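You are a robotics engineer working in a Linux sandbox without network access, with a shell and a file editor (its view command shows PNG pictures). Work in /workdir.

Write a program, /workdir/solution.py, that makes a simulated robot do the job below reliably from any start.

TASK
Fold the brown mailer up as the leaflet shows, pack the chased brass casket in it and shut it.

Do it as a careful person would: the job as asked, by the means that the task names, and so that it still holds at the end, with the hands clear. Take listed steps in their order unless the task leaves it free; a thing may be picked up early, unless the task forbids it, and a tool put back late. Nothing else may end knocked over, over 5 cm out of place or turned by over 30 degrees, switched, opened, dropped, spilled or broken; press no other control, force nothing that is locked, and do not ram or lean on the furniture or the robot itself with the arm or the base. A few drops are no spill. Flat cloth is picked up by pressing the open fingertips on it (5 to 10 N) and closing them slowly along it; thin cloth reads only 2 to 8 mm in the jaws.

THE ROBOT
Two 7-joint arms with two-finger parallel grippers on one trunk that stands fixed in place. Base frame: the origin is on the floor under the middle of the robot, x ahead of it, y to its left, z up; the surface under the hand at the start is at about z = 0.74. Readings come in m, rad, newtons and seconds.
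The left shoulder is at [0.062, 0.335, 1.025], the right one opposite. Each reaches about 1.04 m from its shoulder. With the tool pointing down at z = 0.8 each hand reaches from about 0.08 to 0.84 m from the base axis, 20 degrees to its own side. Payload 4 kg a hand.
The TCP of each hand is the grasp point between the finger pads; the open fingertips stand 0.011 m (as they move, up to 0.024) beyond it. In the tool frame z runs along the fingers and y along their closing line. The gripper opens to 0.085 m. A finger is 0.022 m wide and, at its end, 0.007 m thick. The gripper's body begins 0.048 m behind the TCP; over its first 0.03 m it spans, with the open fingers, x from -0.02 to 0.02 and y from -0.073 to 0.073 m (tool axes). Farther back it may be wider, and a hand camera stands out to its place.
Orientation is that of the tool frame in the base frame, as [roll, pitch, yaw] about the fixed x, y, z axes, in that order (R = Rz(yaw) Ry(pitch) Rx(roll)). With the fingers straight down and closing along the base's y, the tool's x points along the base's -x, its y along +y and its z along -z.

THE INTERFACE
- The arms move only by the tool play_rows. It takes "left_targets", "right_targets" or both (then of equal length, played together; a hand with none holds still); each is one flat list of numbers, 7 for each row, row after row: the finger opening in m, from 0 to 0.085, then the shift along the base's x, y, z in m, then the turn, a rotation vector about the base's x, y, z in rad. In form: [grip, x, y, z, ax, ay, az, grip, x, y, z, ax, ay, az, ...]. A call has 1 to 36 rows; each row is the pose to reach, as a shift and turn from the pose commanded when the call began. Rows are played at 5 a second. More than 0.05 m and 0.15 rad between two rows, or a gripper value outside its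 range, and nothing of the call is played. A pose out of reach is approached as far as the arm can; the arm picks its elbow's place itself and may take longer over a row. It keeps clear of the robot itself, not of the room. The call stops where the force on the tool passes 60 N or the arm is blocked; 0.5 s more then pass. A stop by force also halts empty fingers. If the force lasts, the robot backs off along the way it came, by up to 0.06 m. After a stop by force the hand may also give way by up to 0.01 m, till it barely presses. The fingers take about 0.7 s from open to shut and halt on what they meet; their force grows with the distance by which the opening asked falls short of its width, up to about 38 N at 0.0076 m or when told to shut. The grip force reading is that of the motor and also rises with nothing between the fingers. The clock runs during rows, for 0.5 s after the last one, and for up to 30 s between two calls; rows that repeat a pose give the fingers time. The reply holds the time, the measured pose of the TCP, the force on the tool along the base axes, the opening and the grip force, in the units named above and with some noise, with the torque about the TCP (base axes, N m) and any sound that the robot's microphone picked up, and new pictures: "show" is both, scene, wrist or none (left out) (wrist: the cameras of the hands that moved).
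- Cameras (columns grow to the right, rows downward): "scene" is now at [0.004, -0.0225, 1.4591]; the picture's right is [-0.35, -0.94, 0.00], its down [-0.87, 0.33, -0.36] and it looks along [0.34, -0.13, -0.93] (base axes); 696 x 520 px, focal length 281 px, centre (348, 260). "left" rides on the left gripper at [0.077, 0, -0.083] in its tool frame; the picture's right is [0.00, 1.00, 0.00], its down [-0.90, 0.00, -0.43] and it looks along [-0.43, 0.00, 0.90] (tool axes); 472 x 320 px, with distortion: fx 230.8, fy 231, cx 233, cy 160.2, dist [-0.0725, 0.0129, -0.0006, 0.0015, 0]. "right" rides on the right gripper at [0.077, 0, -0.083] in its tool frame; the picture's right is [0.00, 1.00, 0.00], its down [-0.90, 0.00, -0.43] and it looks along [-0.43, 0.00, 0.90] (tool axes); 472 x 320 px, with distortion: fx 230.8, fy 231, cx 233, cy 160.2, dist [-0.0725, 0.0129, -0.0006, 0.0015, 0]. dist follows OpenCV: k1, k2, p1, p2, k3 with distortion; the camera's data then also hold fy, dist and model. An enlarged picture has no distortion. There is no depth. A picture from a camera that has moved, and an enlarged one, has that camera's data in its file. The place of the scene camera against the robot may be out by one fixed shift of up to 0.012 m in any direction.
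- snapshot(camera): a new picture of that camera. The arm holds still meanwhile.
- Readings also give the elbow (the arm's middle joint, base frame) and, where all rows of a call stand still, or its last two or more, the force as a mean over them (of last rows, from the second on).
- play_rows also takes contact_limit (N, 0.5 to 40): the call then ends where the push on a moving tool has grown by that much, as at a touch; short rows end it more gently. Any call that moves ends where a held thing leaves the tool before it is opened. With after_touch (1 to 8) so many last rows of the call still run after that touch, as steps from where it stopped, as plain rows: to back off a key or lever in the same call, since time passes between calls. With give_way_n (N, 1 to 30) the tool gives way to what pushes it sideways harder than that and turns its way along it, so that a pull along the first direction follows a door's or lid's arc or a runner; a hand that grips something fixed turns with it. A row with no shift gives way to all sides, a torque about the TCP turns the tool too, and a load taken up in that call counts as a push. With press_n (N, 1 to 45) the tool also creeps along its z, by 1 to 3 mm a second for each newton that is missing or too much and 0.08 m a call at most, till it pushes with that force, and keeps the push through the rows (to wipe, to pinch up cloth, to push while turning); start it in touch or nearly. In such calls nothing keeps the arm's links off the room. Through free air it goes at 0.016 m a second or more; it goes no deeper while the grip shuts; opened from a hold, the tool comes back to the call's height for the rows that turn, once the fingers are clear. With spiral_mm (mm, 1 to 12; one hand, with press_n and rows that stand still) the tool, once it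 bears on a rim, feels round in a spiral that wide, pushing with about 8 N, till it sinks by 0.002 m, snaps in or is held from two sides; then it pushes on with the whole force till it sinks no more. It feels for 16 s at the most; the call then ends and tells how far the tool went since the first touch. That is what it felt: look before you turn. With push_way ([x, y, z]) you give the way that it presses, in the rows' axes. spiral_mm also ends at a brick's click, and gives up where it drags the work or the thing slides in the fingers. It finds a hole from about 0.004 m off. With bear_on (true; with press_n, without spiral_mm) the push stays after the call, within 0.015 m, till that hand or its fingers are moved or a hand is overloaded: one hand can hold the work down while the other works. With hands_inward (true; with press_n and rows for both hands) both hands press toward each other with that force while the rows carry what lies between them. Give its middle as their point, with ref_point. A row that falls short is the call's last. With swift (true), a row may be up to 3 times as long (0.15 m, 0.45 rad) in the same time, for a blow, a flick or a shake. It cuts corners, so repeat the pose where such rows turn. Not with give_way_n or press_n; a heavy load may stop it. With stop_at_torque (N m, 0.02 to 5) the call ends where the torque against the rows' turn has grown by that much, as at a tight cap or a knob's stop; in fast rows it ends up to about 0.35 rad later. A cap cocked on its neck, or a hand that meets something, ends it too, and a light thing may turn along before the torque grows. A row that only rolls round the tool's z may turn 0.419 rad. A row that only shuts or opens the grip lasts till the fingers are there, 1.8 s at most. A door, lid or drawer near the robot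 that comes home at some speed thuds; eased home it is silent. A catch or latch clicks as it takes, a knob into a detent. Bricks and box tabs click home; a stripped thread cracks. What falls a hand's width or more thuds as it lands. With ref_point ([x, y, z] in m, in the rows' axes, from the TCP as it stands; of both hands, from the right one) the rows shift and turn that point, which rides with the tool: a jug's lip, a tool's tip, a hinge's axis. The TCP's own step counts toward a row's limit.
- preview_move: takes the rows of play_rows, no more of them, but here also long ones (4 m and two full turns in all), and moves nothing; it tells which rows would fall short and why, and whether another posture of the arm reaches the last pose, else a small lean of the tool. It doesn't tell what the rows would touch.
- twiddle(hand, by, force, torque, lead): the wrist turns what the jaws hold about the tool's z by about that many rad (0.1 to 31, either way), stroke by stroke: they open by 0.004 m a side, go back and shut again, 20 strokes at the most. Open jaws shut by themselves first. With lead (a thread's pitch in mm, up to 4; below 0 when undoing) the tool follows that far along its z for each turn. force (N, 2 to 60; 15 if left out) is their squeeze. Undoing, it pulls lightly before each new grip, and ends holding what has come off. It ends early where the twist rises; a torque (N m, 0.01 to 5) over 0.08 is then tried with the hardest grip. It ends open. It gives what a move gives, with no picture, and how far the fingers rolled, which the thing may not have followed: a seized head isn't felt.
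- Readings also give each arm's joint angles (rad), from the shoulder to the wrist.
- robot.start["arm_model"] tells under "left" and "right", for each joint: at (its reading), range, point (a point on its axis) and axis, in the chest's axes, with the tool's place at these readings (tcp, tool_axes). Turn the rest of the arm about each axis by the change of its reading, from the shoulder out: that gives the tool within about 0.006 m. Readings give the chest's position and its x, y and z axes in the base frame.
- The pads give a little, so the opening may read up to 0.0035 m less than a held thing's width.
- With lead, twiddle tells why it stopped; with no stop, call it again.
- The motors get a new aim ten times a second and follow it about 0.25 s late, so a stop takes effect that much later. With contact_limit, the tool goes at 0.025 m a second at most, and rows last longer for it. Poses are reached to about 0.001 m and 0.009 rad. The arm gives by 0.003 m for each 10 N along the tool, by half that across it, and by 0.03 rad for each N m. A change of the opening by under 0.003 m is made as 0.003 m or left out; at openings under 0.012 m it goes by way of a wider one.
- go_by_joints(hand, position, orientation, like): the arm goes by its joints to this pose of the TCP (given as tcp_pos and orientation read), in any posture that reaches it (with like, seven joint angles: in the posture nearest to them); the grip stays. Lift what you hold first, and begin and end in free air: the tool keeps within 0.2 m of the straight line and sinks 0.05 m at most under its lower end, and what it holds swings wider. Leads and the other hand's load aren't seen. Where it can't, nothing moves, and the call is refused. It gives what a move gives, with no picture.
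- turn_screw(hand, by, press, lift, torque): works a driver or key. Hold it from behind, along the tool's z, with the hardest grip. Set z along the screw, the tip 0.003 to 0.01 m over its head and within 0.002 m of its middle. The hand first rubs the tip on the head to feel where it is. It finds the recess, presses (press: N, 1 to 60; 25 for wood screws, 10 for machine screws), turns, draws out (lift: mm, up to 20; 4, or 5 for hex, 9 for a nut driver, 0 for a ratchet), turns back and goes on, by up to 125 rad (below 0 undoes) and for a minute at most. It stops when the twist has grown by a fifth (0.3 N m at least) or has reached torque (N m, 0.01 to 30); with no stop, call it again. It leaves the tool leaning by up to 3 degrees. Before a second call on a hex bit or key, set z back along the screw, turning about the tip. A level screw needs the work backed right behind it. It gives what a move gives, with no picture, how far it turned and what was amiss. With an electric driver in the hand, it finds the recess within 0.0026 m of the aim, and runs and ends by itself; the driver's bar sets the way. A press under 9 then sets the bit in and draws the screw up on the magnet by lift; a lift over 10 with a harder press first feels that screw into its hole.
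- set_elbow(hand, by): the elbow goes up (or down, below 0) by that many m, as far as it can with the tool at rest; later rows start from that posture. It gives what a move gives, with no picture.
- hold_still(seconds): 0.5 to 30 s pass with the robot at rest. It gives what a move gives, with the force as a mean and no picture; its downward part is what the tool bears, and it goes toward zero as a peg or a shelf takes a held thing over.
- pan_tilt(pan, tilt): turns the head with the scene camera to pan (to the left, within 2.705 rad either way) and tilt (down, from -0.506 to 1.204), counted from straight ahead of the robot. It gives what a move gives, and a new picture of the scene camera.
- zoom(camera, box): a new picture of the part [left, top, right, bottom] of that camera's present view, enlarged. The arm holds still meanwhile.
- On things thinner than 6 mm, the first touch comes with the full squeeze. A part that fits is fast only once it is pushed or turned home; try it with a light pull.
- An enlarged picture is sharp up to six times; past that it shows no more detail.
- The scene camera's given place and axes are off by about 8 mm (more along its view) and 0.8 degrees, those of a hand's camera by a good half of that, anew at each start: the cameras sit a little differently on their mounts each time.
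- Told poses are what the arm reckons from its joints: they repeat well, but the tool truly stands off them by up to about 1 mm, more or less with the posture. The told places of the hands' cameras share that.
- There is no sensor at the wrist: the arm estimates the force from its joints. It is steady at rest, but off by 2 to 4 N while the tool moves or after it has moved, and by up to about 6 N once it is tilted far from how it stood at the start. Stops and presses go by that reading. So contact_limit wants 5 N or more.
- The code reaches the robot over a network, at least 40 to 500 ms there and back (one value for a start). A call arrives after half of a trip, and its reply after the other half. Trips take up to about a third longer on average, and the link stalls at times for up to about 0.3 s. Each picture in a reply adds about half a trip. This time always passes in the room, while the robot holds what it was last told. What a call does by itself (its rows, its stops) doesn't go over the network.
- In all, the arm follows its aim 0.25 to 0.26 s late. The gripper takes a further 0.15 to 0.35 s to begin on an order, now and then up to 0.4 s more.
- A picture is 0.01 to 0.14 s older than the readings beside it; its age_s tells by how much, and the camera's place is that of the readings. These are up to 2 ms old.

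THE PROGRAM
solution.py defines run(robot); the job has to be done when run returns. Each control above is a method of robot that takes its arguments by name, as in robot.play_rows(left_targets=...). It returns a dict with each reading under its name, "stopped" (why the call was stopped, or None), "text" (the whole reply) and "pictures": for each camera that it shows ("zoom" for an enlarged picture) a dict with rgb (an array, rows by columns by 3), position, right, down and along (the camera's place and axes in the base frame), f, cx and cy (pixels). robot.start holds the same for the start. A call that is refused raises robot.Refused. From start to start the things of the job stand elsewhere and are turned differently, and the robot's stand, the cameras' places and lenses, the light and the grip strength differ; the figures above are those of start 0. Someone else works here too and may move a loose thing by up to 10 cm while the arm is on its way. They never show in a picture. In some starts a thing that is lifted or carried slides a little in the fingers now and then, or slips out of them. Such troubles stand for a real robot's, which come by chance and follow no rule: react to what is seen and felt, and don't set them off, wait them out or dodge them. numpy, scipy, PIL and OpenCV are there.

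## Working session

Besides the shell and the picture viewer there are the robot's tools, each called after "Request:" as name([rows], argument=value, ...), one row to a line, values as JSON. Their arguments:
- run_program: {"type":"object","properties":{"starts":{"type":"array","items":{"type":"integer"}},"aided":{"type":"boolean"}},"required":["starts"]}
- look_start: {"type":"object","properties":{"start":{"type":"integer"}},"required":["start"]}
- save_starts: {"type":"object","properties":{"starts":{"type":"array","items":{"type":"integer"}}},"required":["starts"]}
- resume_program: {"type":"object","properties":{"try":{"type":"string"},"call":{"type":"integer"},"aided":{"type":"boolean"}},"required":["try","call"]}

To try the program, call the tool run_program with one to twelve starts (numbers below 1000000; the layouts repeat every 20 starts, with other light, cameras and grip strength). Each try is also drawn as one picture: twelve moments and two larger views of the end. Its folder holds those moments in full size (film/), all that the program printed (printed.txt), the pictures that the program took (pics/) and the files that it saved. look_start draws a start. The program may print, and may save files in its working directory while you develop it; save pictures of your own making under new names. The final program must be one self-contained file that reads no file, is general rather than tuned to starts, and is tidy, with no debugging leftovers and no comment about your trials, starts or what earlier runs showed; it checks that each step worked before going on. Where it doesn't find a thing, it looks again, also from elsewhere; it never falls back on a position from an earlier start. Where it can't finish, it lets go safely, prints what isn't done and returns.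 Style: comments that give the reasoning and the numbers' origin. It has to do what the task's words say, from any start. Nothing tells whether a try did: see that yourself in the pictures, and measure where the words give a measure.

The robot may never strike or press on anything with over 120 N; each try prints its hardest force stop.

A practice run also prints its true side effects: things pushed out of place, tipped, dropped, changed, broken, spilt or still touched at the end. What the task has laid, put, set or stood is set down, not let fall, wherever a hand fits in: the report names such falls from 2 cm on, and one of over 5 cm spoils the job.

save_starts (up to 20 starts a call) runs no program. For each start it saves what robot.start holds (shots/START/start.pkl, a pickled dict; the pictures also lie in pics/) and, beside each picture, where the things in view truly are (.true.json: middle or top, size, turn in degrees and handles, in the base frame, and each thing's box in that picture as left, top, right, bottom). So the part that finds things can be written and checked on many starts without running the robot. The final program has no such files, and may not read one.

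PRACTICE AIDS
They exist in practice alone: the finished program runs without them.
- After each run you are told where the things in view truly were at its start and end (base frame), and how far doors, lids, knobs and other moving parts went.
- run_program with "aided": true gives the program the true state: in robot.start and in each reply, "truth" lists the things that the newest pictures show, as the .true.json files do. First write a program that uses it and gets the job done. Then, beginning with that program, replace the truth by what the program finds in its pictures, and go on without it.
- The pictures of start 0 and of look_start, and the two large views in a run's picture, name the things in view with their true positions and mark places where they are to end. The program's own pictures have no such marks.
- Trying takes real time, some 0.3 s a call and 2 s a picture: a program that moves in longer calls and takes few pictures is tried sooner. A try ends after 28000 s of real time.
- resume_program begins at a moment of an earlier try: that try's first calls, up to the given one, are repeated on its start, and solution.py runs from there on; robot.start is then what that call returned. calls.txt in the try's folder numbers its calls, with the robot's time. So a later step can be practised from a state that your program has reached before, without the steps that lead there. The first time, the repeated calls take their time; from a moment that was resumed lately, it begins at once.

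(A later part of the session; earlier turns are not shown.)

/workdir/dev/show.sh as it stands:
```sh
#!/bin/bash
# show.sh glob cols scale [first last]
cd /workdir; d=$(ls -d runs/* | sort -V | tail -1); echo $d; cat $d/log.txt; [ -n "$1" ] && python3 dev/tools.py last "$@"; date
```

Request:
run_program(starts=[0], aided=true)

```text
start 0: the program ran to its end; ended at 86 s after 47 calls; force stops 0; side effects: mailer is still touched; picture: runs/016_start0/film.png
truly, at the start (base frame, m): brown mailer middle [0.385, -0.175, 0.741], turned -42.0 degrees; chased brass casket middle [0.482, 0.148, 0.756], turned -176.0 degrees; brown mailer inside top [0.387, -0.172, 0.743], turned -42.0 degrees; brown mailer right inner wall middle [0.522, -0.299, 0.741], turned to 0.0 degrees (shut 90.0, open 0.0); brown mailer right wall top middle [0.499, -0.278, 0.741], turned to 0.0 degrees (shut 90.0, open 0.0); brown mailer right outer wall middle [0.475, -0.256, 0.741], turned to -0.0 degrees (shut 90.0, open 0.0); brown mailer right front ear middle [0.415, -0.311, 0.741], turned to -0.0 degrees (shut 90.0, open 0.0); brown mailer right back ear middle [0.523, -0.19, 0.741], turned to 0.0 degrees (shut 90.0, open 0.0); brown mailer right lid wing middle [0.571, -0.122, 0.741], turned to 0.0 degrees (shut 90.0, open 0.0); brown mailer tuck flap middle [0.546, 0.004, 0.741], turned to -0.0 degrees (shut 90.0, open 0.0); brown mailer front wall middle [0.33, -0.236, 0.741], turned to 0.0 degrees (shut 90.0, open 0.0); brown mailer back wall middle [0.44, -0.113, 0.741], turned to -0.0 degrees (shut 90.0, open 0.0); brown mailer left lid wing middle [0.418, 0.016, 0.741], turned to 0.0 degrees (shut 90.0, open 0.0); brown mailer lid middle [0.494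, -0.053, 0.741], turned to -0.0 degrees (shut 90.0, open 0.0); leaflet middle [0.798, -0.084, 0.873], turned -101.0 degrees; brown mailer left back ear middle [0.355, -0.038, 0.741], turned to 0.0 degrees (shut 90.0, open 0.0)
truly, at the end (base frame, m): brown mailer middle [0.338, -0.13, 0.741], turned -91.0 degrees; chased brass casket middle [0.482, 0.148, 0.756], turned -176.0 degrees; brown mailer inside top [0.342, -0.13, 0.743], turned -91.0 degrees; brown mailer left outer wall middle [0.339, -0.008, 0.742], turned to 0.1 degrees (shut 90.0, open 0.0); brown mailer left front ear middle [0.258, -0.016, 0.742], turned to 0.0 degrees (shut 90.0, open 0.0); brown mailer front wall middle [0.256, -0.13, 0.742], turned to 0.0 degrees (shut 90.0, open 0.0); brown mailer left wall top middle [0.34, 0.023, 0.742], turned to 0.1 degrees (shut 90.0, open 0.0); brown mailer left back ear middle [0.42, -0.018, 0.742], turned to 0.0 degrees (shut 90.0, open 0.0); brown mailer back wall middle [0.421, -0.131, 0.742], turned to 0.0 degrees (shut 90.0, open 0.0); brown mailer left inner wall middle [0.34, 0.055, 0.742], turned to -0.0 degrees (shut 90.0, open 0.0); brown mailer right outer wall middle [0.337, -0.252, 0.742], turned to 0.1 degrees (shut 90.0, open 0.0); brown mailer right front ear middle [0.256, -0.243, 0.742], turned to 0.0 degrees (shut 90.0, open 0.0); brown mailer left lid wing middle [0.503, -0.029, 0.742], turned to 0.0 degrees (shut 90.0, open 0.0); brown mailer lid middle [0.502, -0.132, 0.742], turned to -0.0 degrees (shut 90.0, open 0.0); brown mailer right back ear middle [0.418, -0.245, 0.742], turned to 0.0 degrees (shut 90.0, open 0.0); brown mailer right wall top middle [0.337, -0.284, 0.742], turned to 0.1 degrees (shut 90.0, open 0.0)
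truly, parts that move: brown mailer right inner wall turns from 90 (shut) to 0 (open) degrees: 0 at the start, 0 to 0 on the way, 0 at the end; brown mailer right wall top turns from 90 (shut) to 0 (open) degrees: 0 at the start, 0 to 0.1 on the way, 0.1 at the end; brown mailer right outer wall turns from 90 (shut) to 0 (open) degrees: -0 at the start, -0 to 0.1 on the way, 0.1 at the end; brown mailer right front ear turns from 90 (shut) to 0 (open) degrees: -0 at the start, -0 to -0 on the way, 0 at the end; brown mailer right back ear turns from 90 (shut) to 0 (open) degrees: 0 at the start, 0 to 0 on the way, 0 at the end; brown mailer right lid wing turns from 90 (shut) to 0 (open) degrees: 0 at the start, 0 to 0 on the way, 0 at the end; brown mailer tuck flap turns from 90 (shut) to 0 (open) degrees: -0 at the start, -0.1 to -0 on the way, -0.1 at the end; brown mailer front wall turns from 90 (shut) to 0 (open) degrees: 0 at the start, 0 to 0 on the way, 0 at the end
```

```bash
cd /workdir; dev/show.sh '*zoom' 4 0.6 -8
```

```text
runs/016_start0
slide l p[ 0.3435 -0.0103  0.7668] F[-2.9 -2.   6.3] o0.0 r p[ 0.3472 -0.2522  0.7667] F[ 4.9 -1.9  6.9] o0.0
6 slid  [0.355, -0.142, 0.742] -74.0 0
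slide l p[ 0.3527 -0.0058  0.7667] F[-4.9 -3.1  6.3] o0.0 r p[ 0.3298 -0.2455  0.7667] F[ 3.6 -1.6  5.6] o0.0
12 slid  [0.348, -0.129, 0.742] -88.0 0
slide l p[ 0.3449 -0.0089  0.7668] F[-3.7 -0.2  6.5] o0.0 r p[ 0.3443 -0.2522  0.7668] F[ 2.2 -1.3  6.6] o0.0
18 slid  [0.346, -0.13, 0.742] -89.0 0
   STOP 20 stopped in row 6 (left hand): the force on the tool changed by as much
hold l p[ 0.3207 -0.0655  0.7652] F[-2.7  4.  21. ] o0.0 left joints allow a turn about the tool's z of: [2.094, -6.283]
JL[ 0.48  0.77 -0.44  2.12  0.35 -0.02  2.02] eL[0.32 0.2  1.33] JR[ 0.04  0.93 -0.58  1.12  0.42  1.32  1.01] eR[ 0.4  -0.32  1.28]
   STOP 24 stopped in row 6 (right hand): the force on the tool changed by as muc
   scoop w0=0.1 q=[ 25.  265.5  -0.1] f=[-0.3  5.2  2.3]
27 tuck up  [0.338, -0.13, 0.741] -91.0 0
r p[ 0.5587 -0.1516  0.7851] F[-0.7 -0.1 -0.3] o0.0
30 pinched  [0.338, -0.13, 0.741] -91.0 0
(40, 60, 90) [ 0.2  0.1 -1. ] [-2.4 -5.  19.6] JL[ 0.48  0.77 -0.45  2.12  0.35 -0.02  2.02] eL[0.32 0.2  1.33] JR[-0.    0.6  -0.61  1.61  0.37  1.06  0.87] eR[ 0.29 -0.34  1.38]
32 chain  [0.338, -0.13, 0.741] -91.0 0
(80, 100, 100) [-0.2  0.5 -0.1] [-2.4 -5.  19.5] JL[ 0.48  0.77 -0.45  2.12  0.35 -0.02  2.02] eL[0.32 0.2  1.33] JR[ 0.01  0.24 -0.67  2.03  0.34  0.83  0.71] eR[ 0.15 -0.34  1.43]
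34 chain  [0.338, -0.13, 0.741] -91.0 0
(110, 130, 120) [ 1.4 -0.7 -0.1] [-2.2 -5.  19.4] JL[ 0.48  0.77 -0.45  2.12  0.35 -0.02  2.02] eL[0.32 0.2  1.33] JR[ 0.42  0.08 -0.75  2.5   1.02  0.61 -0.44] eR[ 0.09 -0.33  1.45]
36 chain  [0.338, -0.13, 0.741] -91.0 0
(45, 45, 80) [ 0.7 -2.3  1.6] [-2.2 -5.3 19.6] JL[ 0.48  0.77 -0.45  2.12  0.35 -0.02  2.02] eL[0.32 0.2  1.33] JR[-0.04  0.82 -0.73  1.34  0.43  1.34  0.89] eR[ 0.36 -0.35  1.32]
39 chain  [0.338, -0.13, 0.741] -91.0 0
(55, 40, 80) [-0.6 -0.2  1.1] [-2.  -4.7 19.2] JL[ 0.48  0.77 -0.45  2.12  0.35 -0.02  2.02] eL[0.32 0.2  1.33] JR[-0.05  0.82 -0.73  1.35  0.43  1.33  0.89] eR[ 0.36 -0.35  1.32]
41 chain  [0.338, -0.13, 0.741] -91.0 0
(90, 55, 80) [-0.6  0.2  0.7] [-2.1 -4.7 19.4] JL[ 0.48  0.77 -0.45  2.12  0.35 -0.02  2.02] eL[0.32 0.2  1.33] JR[-0.09  0.69 -0.78  1.5   0.37  1.3   0.85] eR[ 0.32 -0.36  1.35]
43 chain  [0.338, -0.13, 0.741] -91.0 0
(130, 85, 90) [-1.4  0.3  0.7] [-1.8 -4.5 19. ] JL[ 0.48  0.77 -0.45  2.12  0.35 -0.02  2.02] eL[0.32 0.2  1.33] JR[-0.15  0.39 -0.87  1.93  0.35  0.99  0.7 ] eR[ 0.21 -0.36  1.41]
45 chain  [0.338, -0.13, 0.741] -91.0 0
(157, 105, 100) [-0.2  0.3  0.2] [-1.9 -4.5 19. ] JL[ 0.48  0.77 -0.45  2.12  0.35 -0.02  2.02] eL[0.32 0.2  1.33] JR[-0.05  0.2  -0.86  2.25  0.43  0.68  0.46] eR[ 0.14 -0.34  1.44]
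47 chain  [0.338, -0.13, 0.741] -91.0 0
/workdir/runs/016_start0 8
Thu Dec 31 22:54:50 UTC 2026
```

View /workdir/pics/m.png

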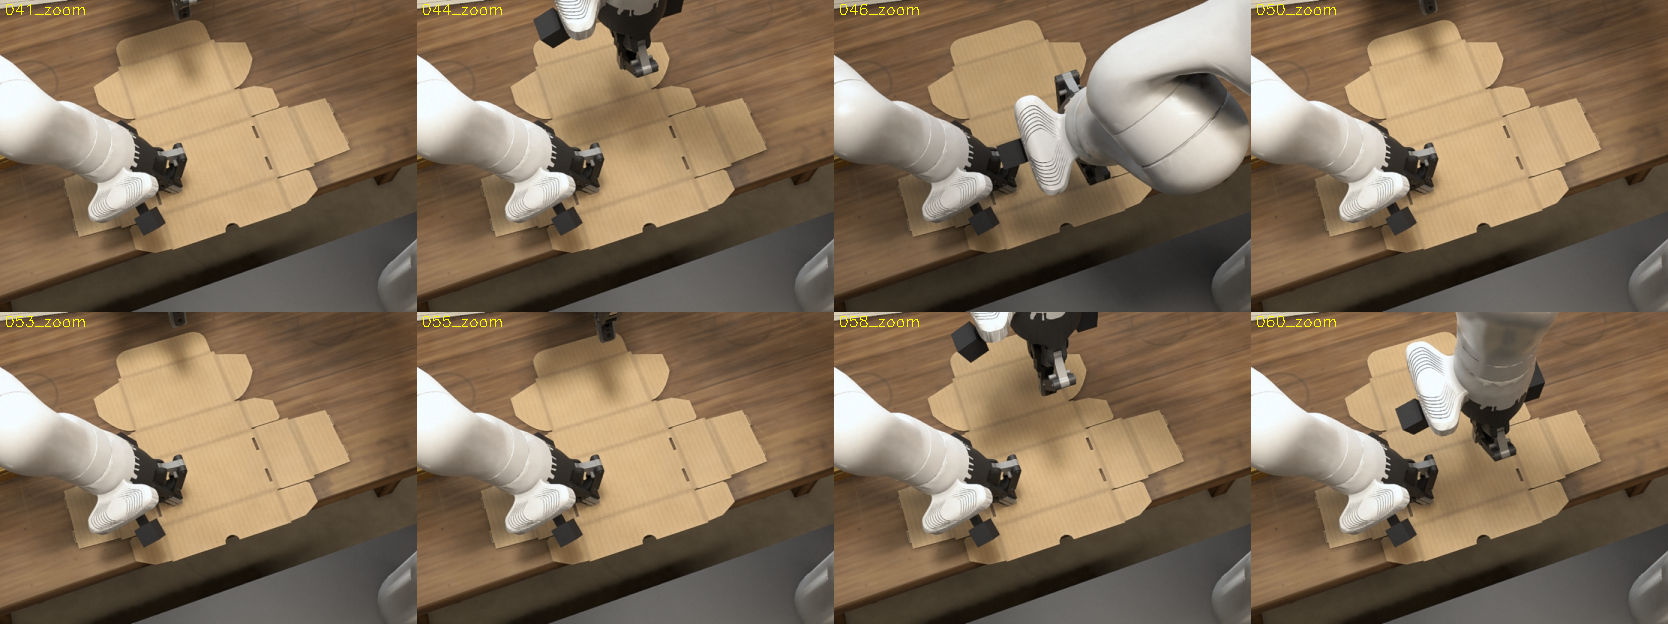

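```bash
cd /workdir; echo ------; cat dev/lib.py; echo ------; cat dev/lib2.py; echo ------; cat dev/e9.py
```

```text
------
import numpy as np, json, pickle
from scipy.spatial.transform import Rotation as Rot
np.set_printoptions(precision=4, suppress=True, linewidth=200)
D = np.radians
def rv(v): return Rot.from_rotvec(v).as_matrix()
def rx(d): return rv([D(d),0,0])
def ry(d): return rv([0,D(d),0])
def rz(d): return rv([0,0,D(d)])
def rlog(R): return Rot.from_matrix(R).as_rotvec()
def unit(v): v=np.asarray(v,float); return v/np.linalg.norm(v)
def frame(z, x):
    z=unit(z); x=np.asarray(x,float); x=unit(x-z*(x@z)); return np.column_stack([x,np.cross(z,x),z])
class Bot:
    def __init__(s, robot):
        s.r=robot; s.last=robot.start; s.cmd={}; s.truth={}; s.n=0
        for h in ('left','right'):
            s.cmd[h]=[*s.meas(h), min(0.085,s.last[h+'_opening'])]
        s.take(robot.start)
    def take(s,r):
        for t in (r.get('truth') or []): s.truth[t['name'].replace('brown mailer ','')]=t
        s.newest=[t['name'].replace('brown mailer ','') for t in (r.get('truth') or [])]
        if 'left_tcp_pos' in r: s.last=r
        return r
    def meas(s,h):
        return np.array(s.last[h+'_tcp_pos']), Rot.from_euler('xyz',s.last[h+'_orientation']).as_matrix()
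    def call(s,name,**k):
        s.n+=1
        return s.take(getattr(s.r,name)(**k))
    def play(s, paths, **kw):
        """paths: hand -> list of (p,R,grip) absolute"""
        n=max(len(v) for v in paths.values())
        paths={h:v+[v[-1]]*(n-len(v)) for h,v in paths.items()}
        for i in range(0,n,36):
            a={}
            for h,v in paths.items():
                p0,R0,_=s.cmd[h]; rows=[]
                for p,R,g in v[i:i+36]:
                    rows+= [float(g),*map(float,p-p0),*map(float,rlog(R@R0.T))]
                a[h+'_targets']=rows
            r=s.call('play_rows',**a,**kw)
            for h,v in paths.items():
                s.cmd[h]=list(v[min(i+36,n)-1])
            for h in paths:
                e=np.linalg.norm(s.meas(h)[0]-s.cmd[h][0]); ea=np.linalg.norm(rlog(s.meas(h)[1]@s.cmd[h][1].T))
                if not r['stopped'] and (e>0.006 or ea>0.05): log('   OFF',s.n,h,round(e,4),round(ea,3),extra(r))
            if r['stopped'] or 'press_n' in kw:
                for h in paths:
                    s.cmd[h][:2]=s.meas(h)
            if r['stopped']:
                log('   STOP',s.n,r['stopped'][:70])
                break
        return r
    def line(s,a,b,step=0.04,turn=0.14):
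        n=max(1,int(np.ceil(max(np.linalg.norm(b[0]-a[0])/step,np.linalg.norm(rlog(b[1]@a[1].T))/turn))))
        w=rlog(b[1]@a[1].T)
        return [(a[0]+(b[0]-a[0])*t, rv(w*t)@a[1], a[2]+(b[2]-a[2])*t) for t in np.arange(1,n+1)/n]
    def path(s,h,pts,step=0.04,turn=0.14):
        out=[]; a=s.cmd[h]
        for b in pts:
            out+=s.line(a,b,step,turn); a=b
        return out
    def go(s,step=0.04,turn=0.14,kw={},**hands):
        return s.play({h:s.path(h,v,step,turn) for h,v in hands.items()},**kw)
    def angles(s):
        return ' '.join(f"{short(n)}={s.truth[n]['now']:.0f}" for n in sorted(s.newest) if abs(s.truth[n].get('now',0))>=1)
def short(n): return ''.join(w[0] for w in n.split()).upper()
def log(*a):
    with open('log.txt','a') as f: print(*a,file=f)
def rd(b,h):
    r=b.last; return f"{h[0]} p{np.array(r[h+'_tcp_pos'])} F{np.array(r[h+'_force'])} o{r[h+'_opening']}"
def look(b,tag,centre=None,half=0.25,cam='scene'):
    if not hasattr(b,'sc'): b.sc=(b.r.start.get('pictures') or {}).get('scene') or b.call('snapshot',camera='scene')['pictures']['scene']
    c=b.sc
    d=np.array(centre if centre is not None else b.truth['brown mailer']['centre'])+[0,0,0.03]-c['position']; z=d@c['along']
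    x=c['cx']+c['f']*(d@c['right'])/z; y=c['cy']+c['f']*(d@c['down'])/z; w=c['f']*half/z
    r=b.call('zoom',camera='scene',box=[int(x-w),int(y-w*.75),int(x+w),int(y+w*.75)])
    m=b.truth.get('brown mailer',{})
    log(b.n,tag,b.angles(),m.get('centre'),m.get('yaw'),m.get('tilt'))
    return r

def extra(r):
    return ' | '.join(l for l in r['text'].split('\n') if not l.startswith(('time_s','left_','right_','chest','head pan')))
TIP=0.0244
class Box:
    def __init__(s,c,yaw): s.c=np.array([c[0],c[1],0.74]); s.B=rz(yaw)
    def W(s,u,v,w): return s.c+s.B@np.array([u,v,w])/1000
    def P(s,u,v,w,R,g=0.0,tip=None):
        if tip is None: tip=tiplen(g)
        R=s.B@R; return (s.W(u,v,w)-R@[0,0,tip],R,g)
    def uvw(s,pose): return s.B.T@(pose[0]+pose[1]@[0,0,tiplen(pose[2])]-s.c)*1000
def tiplen(g): return float(np.interp(g,[0,0.02,0.035,0.05,0.07,0.085],[0.0244,0.0244,0.0232,0.0213,0.0168,0.0113]))
V=frame([0,0,-1],[0,-1,0])
def boxof(b):
    m=b.truth['brown mailer']; return Box(m['centre'],m['yaw'])
CAM=np.array([0.077,0,-0.083])
def campose(pos,target,g=0.085,up=(0,0,1)):
    """tool pose with the camera at pos looking at target, camera side up"""
    a=unit(np.array(target)-pos); Rc=frame(a,up); R=Rc@ry(25.5)
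    return (np.array(pos)-R@CAM,R,g)
def zoomat(b,h,pt,half):
    p,R=b.meas(h); Rc=R@ry(-25.5); d=Rc.T@(np.array(pt)-p-R@CAM)
    x=233+231*d[1]/d[2]; y=160-231*d[0]/d[2]; w=231*half/d[2]
    return b.call('zoom',camera=h,box=[int(max(0,x-w)),int(max(0,y-w*.68)),int(min(472,x+w)),int(min(320,y+w*.68))])
def boxof(b):
    m=b.truth['brown mailer']
    ref={'back wall':(0,82.6),'front wall':(0,-82.6),'lid':(0,163.4),'tuck flap':(0,240.6),'right inner wall':(185,0),'left inner wall':(-185,0),'right wall top':(153.8,0),'left wall top':(-153.8,0),'right outer wall':(122,0),'left outer wall':(-122,0),
       'right back ear':(113.4,81.1),'left back ear':(-113.4,81.1),'right front ear':(113.4,-81.1),'left front ear':(-113.4,-81.1),'right lid wing':(102.8,164),'left lid wing':(-102.8,164)}
    piv={'back wall':(0,54),'front wall':(0,-54),'right outer wall':(93.1,0),'left outer wall':(-93.1,0)}
    flat=all(abs(t.get('now',0))<2 for t in b.truth.values())
    A=[(0,0)]; Q=[m['centre'][:2]]
    for n,t in b.truth.items():
        if n not in b.newest and not flat: continue
        if flat and n in ref: A.append(ref[n]); Q.append(t['centre'][:2])
        if n in piv: A.append(piv[n]); Q.append(t['pivot'][:2])
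    if len(A)<4: return Box(m['centre'],m['yaw'])
    A=np.array(A)@[1,1j]/1000; Q=np.array(Q)@[1,1j]
    k=np.sum((Q-Q.mean())*np.conj(A-A.mean())); k/=abs(k); c=Q.mean()-k*A.mean()
    return Box([c.real,c.imag],np.degrees(np.angle(k)))
def F(X,u,v,w,R,g,side):
    """pose with the inner tip edge of the finger on tool side*y at (u,v,w)"""
    R=X.B@R; return (X.W(u,v,w)-R@[0,side*g/2,tiplen(g)],R,g)
def fuvw(X,pose,side): return X.B.T@(pose[0]+pose[1]@[0,side*pose[2]/2,tiplen(pose[2])]-X.c)*1000
def hold(b,X,h,u,v,R,N=15,g=0.0):
    b.go(**{h:[X.P(u,v,50,R,g),X.P(u,v,12,R,g)]})
    b.go(**{h:[X.P(u,v,-3,R,g)]},step=0.003,kw=dict(contact_limit=6))
    r=b.play({h:[tuple(b.cmd[h])]*4},press_n=N,bear_on=True,push_way=[0,0,-1]); log('hold',rd(b,h),extra(r))
------
def yawof(X): return np.degrees(np.arctan2(X.B[1,0],X.B[0,0]))
def sync(b,*hs):
    for h in hs: b.cmd[h][:2]=b.meas(h)
def lift(b,*hs,dz=0.02):
    b.go(**{h:[(b.cmd[h][0]+[0,0,dz],*b.cmd[h][1:])] for h in hs},step=0.01); sync(b,*hs)
DOWN=frame([0,0,-1],[-1,0,0])
def slide(b,X,X2):
    def at(Y,s,w): return (Y.W(s*122,0,w)+[0,0,TIP],DOWN,0.0)
    b.go(left=[at(X,-1,80),at(X,-1,10)],right=[at(X,1,80),at(X,1,10)])
    b.go(left=[at(X,-1,2.5)],right=[at(X,1,2.5)],step=0.004)
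    n=int(max(np.linalg.norm(X2.c-X.c)/0.008,abs(yawof(X2)-yawof(X))/3,1))+1
    Ys=[Box(X.c+(X2.c-X.c)*t,yawof(X)+(yawof(X2)-yawof(X))*t) for t in np.r_[0,0,0,np.linspace(0,1,n+1),1]]
    r=b.play({'left':[at(Y,-1,2.5) for Y in Ys],'right':[at(Y,1,2.5) for Y in Ys]},press_n=7,push_way=[0,0,-1])
    log('slide',rd(b,'left'),rd(b,'right'))
    lift(b,'left','right')
def scoop(b,X,h,e,n,R,side,g=0.05,d=3.5,N=4):
    e=np.array([*e,0.]); n=np.array([*n,0.])
    at=lambda o,w: F(X,*(e+n*o+[0,0,w]),R,g,side)
    b.go(**{h:[at(6,40),at(6,6)]})
    b.go(**{h:[at(6,-4)]},step=0.002,kw=dict(contact_limit=5))
    w0=fuvw(X,b.cmd[h],side)[2]
    b.go(**{h:[at(-d,w0)]},step=0.002,kw=dict(press_n=N,push_way=[0,0,-1]))
    log(f'   scoop w0={w0:.1f} q={fuvw(X,b.cmd[h],side).round(1)} f={(X.B.T@b.last[h+"_force"]).round(1)}')
def fb(b,X,h): return (X.B.T@b.last[h+'_force']).round(1)
def jn(b): return f"JL{np.round(b.last['left_joint angles'],2)} eL{np.round(b.last['left_elbow'],2)} JR{np.round(b.last['right_joint angles'],2)} eR{np.round(b.last['right_elbow'],2)}"
def boxof(b):
    m=b.truth['brown mailer']
    piv={'back wall':(0,54),'front wall':(0,-54),'right outer wall':(93.1,0),'left outer wall':(-93.1,0)}
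    A=[(0,0)]; Q=[m['centre'][:2]]
    flat={'right':0,'left':0}
    for n in b.newest:
        t=b.truth[n]
        if n in piv: A.append(piv[n]); Q.append(t['pivot'][:2])
        for sd,s in (('right',1),('left',-1)):
            o=b.truth.get(sd+' outer wall',{})
            if abs(o.get('now',9))<2:
                if n==sd+' wall top': A.append((s*150.2,0)); Q.append(t['pivot'][:2])
                if n==sd+' inner wall': A.append((s*157,0)); Q.append(t['pivot'][:2])
    if len(A)<3: return Box(m['centre'],m['yaw'])
    A=np.array(A)@[1,1j]/1000; Q=np.array(Q)@[1,1j]
    k=np.sum((Q-Q.mean())*np.conj(A-A.mean())); k/=abs(k); c=Q.mean()-k*A.mean()
    return Box([c.real,c.imag],np.degrees(np.angle(k)))
def park(b,X,*hs,w=160):
    b.go(**{h:[(b.cmd[h][0]*[1,1,0]+[0,0,max(b.cmd[h][0][2],0.74+w/1000)],*b.cmd[h][1:]),X.P({'left':-200,'right':220}[h],-20,w,V)] for h in hs})
cs=lambda a: np.array([np.cos(D(a)),np.sin(D(a))])
------
def run(robot):
    b=Bot(robot); X=boxof(b)
    X2=Box([0.345,-0.13],-90)
    for k in range(4):
        if np.linalg.norm(X.c-X2.c)<0.006 and abs(yawof(X)+90)<2: break
        slide(b,X,Box(X.c+1.4*(X2.c-X.c),yawof(X)+1.4*(-90-yawof(X))) if k else X2)
        park(b,X2,'left','right')
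        look(b,'slid'); X=boxof(b)
    hold(b,X,'left',-55,-25,ry(-25)@V,N=20)
    U=frame([0,0,-1],[-1,0,0])  # y=+v
    R=rx(-7)@U; g=0.05; u=25
    b.go(right=[F(X,u,272,100,R,g,1)]); log(jn(b))
    scoop(b,X,'right',(u,265.5),(0,1),R,1,d=3)
    b.play({'right':[F(X,u,*(np.array([215.5,0.5])+47.5*cs(a)),R,g,1) for a in np.linspace(0,75,26)[1:]]})
    look(b,'tuck up',half=0.3)
    b.go(right=[F(X,u,218,42,U,g,1),F(X,u,218,24,U,g,1),X.P(u,215.5,24,U,g)],step=0.008)
    b.go(right=[X.P(u,215.5,22,U,g-0.01*k) for k in range(6)]+[X.P(u,215.5,22,U,0)]*2)
    log(rd(b,'right')); look(b,'pinched',half=0.3)
    def chain(a,l,t):  # absolute angles of wall, lid, tuck
        q=np.array([54,1.4])+57*cs(a)+104.5*cs(l)+20.6*cs(t)
        return X.P(u,*q,rx(t-90)@U,0)
    def run_chain(a,c,n):
        b.go(right=[chain(*(np.array(a)+(np.array(c)-a)*t)) for t in np.linspace(0,1,n+1)[1:]])
        log(c,fb(b,X,'right'),fb(b,X,'left'),jn(b)); look(b,'chain',half=0.3); return c
    s=(0,0,90)
    for c in ((40,60,90),(80,100,100),(110,130,120)): s=run_chain(s,c,10)
    b.call('hold_still',seconds=3)
    for c in ((45,45,80),(55,40,80),(90,55,80),(130,85,90),(157,105,100)): s=run_chain(s,c,10)
```

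```bash
cd /workdir; cat dev/tools.py; cat dev/show.sh; cat dev/mk.sh; ls runs; cat runs/016_start0/log.txt; cat runs/016_start0/calls.txt
```

```text
import numpy as np, cv2, json, glob, sys, os
from PIL import Image
def load(path):
    j=json.load(open(path.replace('.png','.json')))
    j={k:(np.array(v) if isinstance(v,list) else v) for k,v in j.items()}
    j['rgb']=np.array(Image.open(path).convert('RGB')); return j
def project(c,P):
    d=P-c['position']; z=d@c['along']; x=d@c['right']/z; y=d@c['down']/z
    if 'dist' in c:
        k1,k2,p1,p2,k3=c['dist']; r2=x*x+y*y; k=1+k1*r2+k2*r2**2+k3*r2**3
        x,y=x*k+2*p1*x*y+p2*(r2+2*x*x), y*k+p1*(r2+2*y*y)+2*p2*x*y
    return np.stack([c['cx']+c['f']*x, c['cy']+c.get('fy',c['f'])*y],-1)
def ortho(c,centre,yaw,ur,vr,res,z=0.743):
    u=np.arange(ur[0],ur[1],res); v=np.arange(vr[1],vr[0],-res); U,V=np.meshgrid(u,v); a=np.radians(yaw)
    P=np.stack([centre[0]+U*np.cos(a)-V*np.sin(a),centre[1]+U*np.sin(a)+V*np.cos(a),U*0+z],-1)
    m=project(c,P).astype(np.float32)
    return cv2.remap(c['rgb'],m[...,0],m[...,1],cv2.INTER_CUBIC)
def montage(paths,out,cols=3,scale=1.0,label=True):
    ims=[np.array(Image.open(p).convert('RGB')) for p in paths]
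    W=int(max(i.shape[1] for i in ims)*scale); H=int(max(i.shape[0] for i in ims)*scale)
    rows=(len(ims)+cols-1)//cols; M=np.zeros((rows*H,cols*W,3),np.uint8)
    for k,(p,i) in enumerate(zip(paths,ims)):
        i=cv2.resize(i,None,fx=scale,fy=scale,interpolation=cv2.INTER_AREA)[:H,:W].copy()
        if label: cv2.putText(i,os.path.basename(p)[:-4],(4,14),0,0.5,(255,255,0),1)
        M[k//cols*H:k//cols*H+i.shape[0],k%cols*W:k%cols*W+i.shape[1]]=i
    Image.fromarray(M).save(out)
if __name__=='__main__':
    # tools.py RUN glob cols scale [first last]
    run=sorted(glob.glob(f'/workdir/runs/{sys.argv[1]}*'))[-1] if sys.argv[1]!='last' else sorted(glob.glob('/workdir/runs/*'),key=lambda p:int(os.path.basename(p).split('_')[0]))[-1]
    ps=sorted(glob.glob(f'{run}/pics/{sys.argv[2]}.png'))
    ps=[p for p in ps if not os.path.basename(p).startswith('000')]
    if len(sys.argv)>5: ps=ps[int(sys.argv[5]):(int(sys.argv[6]) if len(sys.argv)>6 else None)]
    montage(ps,'/workdir/pics/m.png',int(sys.argv[3]),float(sys.argv[4])); print(run,len(ps))
#!/bin/bash
# show.sh glob cols scale [first last]
cd /workdir; d=$(ls -d runs/* | sort -V | tail -1); echo $d; cat $d/log.txt; [ -n "$1" ] && python3 dev/tools.py last "$@"; date
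#!/bin/bash
cd /workdir; cat dev/lib.py "$@" > solution.py
002_start3
003_start16
004_start18
005_start18
006_start18
007_start18
008_start18
009_start18
010_start18
011_start18
012_start12
012_start13
012_start19
013_start12
013_start13
013_start38
014_start18
015_start0
016_start0
slide l p[ 0.3435 -0.0103  0.7668] F[-2.9 -2.   6.3] o0.0 r p[ 0.3472 -0.2522  0.7667] F[ 4.9 -1.9  6.9] o0.0
6 slid  [0.355, -0.142, 0.742] -74.0 0
slide l p[ 0.3527 -0.0058  0.7667] F[-4.9 -3.1  6.3] o0.0 r p[ 0.3298 -0.2455  0.7667] F[ 3.6 -1.6  5.6] o0.0
12 slid  [0.348, -0.129, 0.742] -88.0 0
slide l p[ 0.3449 -0.0089  0.7668] F[-3.7 -0.2  6.5] o0.0 r p[ 0.3443 -0.2522  0.7668] F[ 2.2 -1.3  6.6] o0.0
18 slid  [0.346, -0.13, 0.742] -89.0 0
   STOP 20 stopped in row 6 (left hand): the force on the tool changed by as much
hold l p[ 0.3207 -0.0655  0.7652] F[-2.7  4.  21. ] o0.0 left joints allow a turn about the tool's z of: [2.094, -6.283]
JL[ 0.48  0.77 -0.44  2.12  0.35 -0.02  2.02] eL[0.32 0.2  1.33] JR[ 0.04  0.93 -0.58  1.12  0.42  1.32  1.01] eR[ 0.4  -0.32  1.28]
   STOP 24 stopped in row 6 (right hand): the force on the tool changed by as muc
   scoop w0=0.1 q=[ 25.  265.5  -0.1] f=[-0.3  5.2  2.3]
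27 tuck up  [0.338, -0.13, 0.741] -91.0 0
r p[ 0.5587 -0.1516  0.7851] F[-0.7 -0.1 -0.3] o0.0
30 pinched  [0.338, -0.13, 0.741] -91.0 0
(40, 60, 90) [ 0.2  0.1 -1. ] [-2.4 -5.  19.6] JL[ 0.48  0.77 -0.45  2.12  0.35 -0.02  2.02] eL[0.32 0.2  1.33] JR[-0.    0.6  -0.61  1.61  0.37  1.06  0.87] eR[ 0.29 -0.34  1.38]
32 chain  [0.338, -0.13, 0.741] -91.0 0
(80, 100, 100) [-0.2  0.5 -0.1] [-2.4 -5.  19.5] JL[ 0.48  0.77 -0.45  2.12  0.35 -0.02  2.02] eL[0.32 0.2  1.33] JR[ 0.01  0.24 -0.67  2.03  0.34  0.83  0.71] eR[ 0.15 -0.34  1.43]
34 chain  [0.338, -0.13, 0.741] -91.0 0
(110, 130, 120) [ 1.4 -0.7 -0.1] [-2.2 -5.  19.4] JL[ 0.48  0.77 -0.45  2.12  0.35 -0.02  2.02] eL[0.32 0.2  1.33] JR[ 0.42  0.08 -0.75  2.5   1.02  0.61 -0.44] eR[ 0.09 -0.33  1.45]
36 chain  [0.338, -0.13, 0.741] -91.0 0
(45, 45, 80) [ 0.7 -2.3  1.6] [-2.2 -5.3 19.6] JL[ 0.48  0.77 -0.45  2.12  0.35 -0.02  2.02] eL[0.32 0.2  1.33] JR[-0.04  0.82 -0.73  1.34  0.43  1.34  0.89] eR[ 0.36 -0.35  1.32]
39 chain  [0.338, -0.13, 0.741] -91.0 0
(55, 40, 80) [-0.6 -0.2  1.1] [-2.  -4.7 19.2] JL[ 0.48  0.77 -0.45  2.12  0.35 -0.02  2.02] eL[0.32 0.2  1.33] JR[-0.05  0.82 -0.73  1.35  0.43  1.33  0.89] eR[ 0.36 -0.35  1.32]
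41 chain  [0.338, -0.13, 0.741] -91.0 0
(90, 55, 80) [-0.6  0.2  0.7] [-2.1 -4.7 19.4] JL[ 0.48  0.77 -0.45  2.12  0.35 -0.02  2.02] eL[0.32 0.2  1.33] JR[-0.09  0.69 -0.78  1.5   0.37  1.3   0.85] eR[ 0.32 -0.36  1.35]
43 chain  [0.338, -0.13, 0.741] -91.0 0
(130, 85, 90) [-1.4  0.3  0.7] [-1.8 -4.5 19. ] JL[ 0.48  0.77 -0.45  2.12  0.35 -0.02  2.02] eL[0.32 0.2  1.33] JR[-0.15  0.39 -0.87  1.93  0.35  0.99  0.7 ] eR[ 0.21 -0.36  1.41]
45 chain  [0.338, -0.13, 0.741] -91.0 0
(157, 105, 100) [-0.2  0.3  0.2] [-1.9 -4.5 19. ] JL[ 0.48  0.77 -0.45  2.12  0.35 -0.02  2.02] eL[0.32 0.2  1.33] JR[-0.05  0.2  -0.86  2.25  0.43  0.68  0.46] eR[ 0.14 -0.34  1.44]
47 chain  [0.338, -0.13, 0.741] -91.0 0
1 3.0 s play_rows
2 4.2 s play_rows
3 9.1 s play_rows
4 10.4 s play_rows
5 12.4 s play_rows
6 12.7 s zoom
7 14.8 s play_rows
8 15.9 s play_rows
9 19.3 s play_rows
10 20.6 s play_rows
11 22.5 s play_rows
12 22.7 s zoom
13 24.9 s play_rows
14 26.0 s play_rows
15 28.1 s play_rows
16 29.5 s play_rows
17 31.5 s play_rows
18 31.8 s zoom
19 33.8 s play_rows
20 35.6 s play_rows
21 37.1 s play_rows
22 40.2 s play_rows
23 41.6 s play_rows
24 43.8 s play_rows
25 45.4 s play_rows
26 51.2 s play_rows
27 51.4 s zoom
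28 53.9 s play_rows
29 56.8 s play_rows
30 57.0 s zoom
31 59.8 s play_rows
32 60.0 s zoom
33 62.8 s play_rows
34 63.0 s zoom
35 65.8 s play_rows
36 66.0 s zoom
37 69.9 s hold_still
38 73.0 s play_rows
39 73.2 s zoom
40 76.0 s play_rows
41 76.2 s zoom
42 79.0 s play_rows
43 79.2 s zoom
44 82.0 s play_rows
45 82.2 s zoom
46 85.0 s play_rows
47 85.4 s zoom
```

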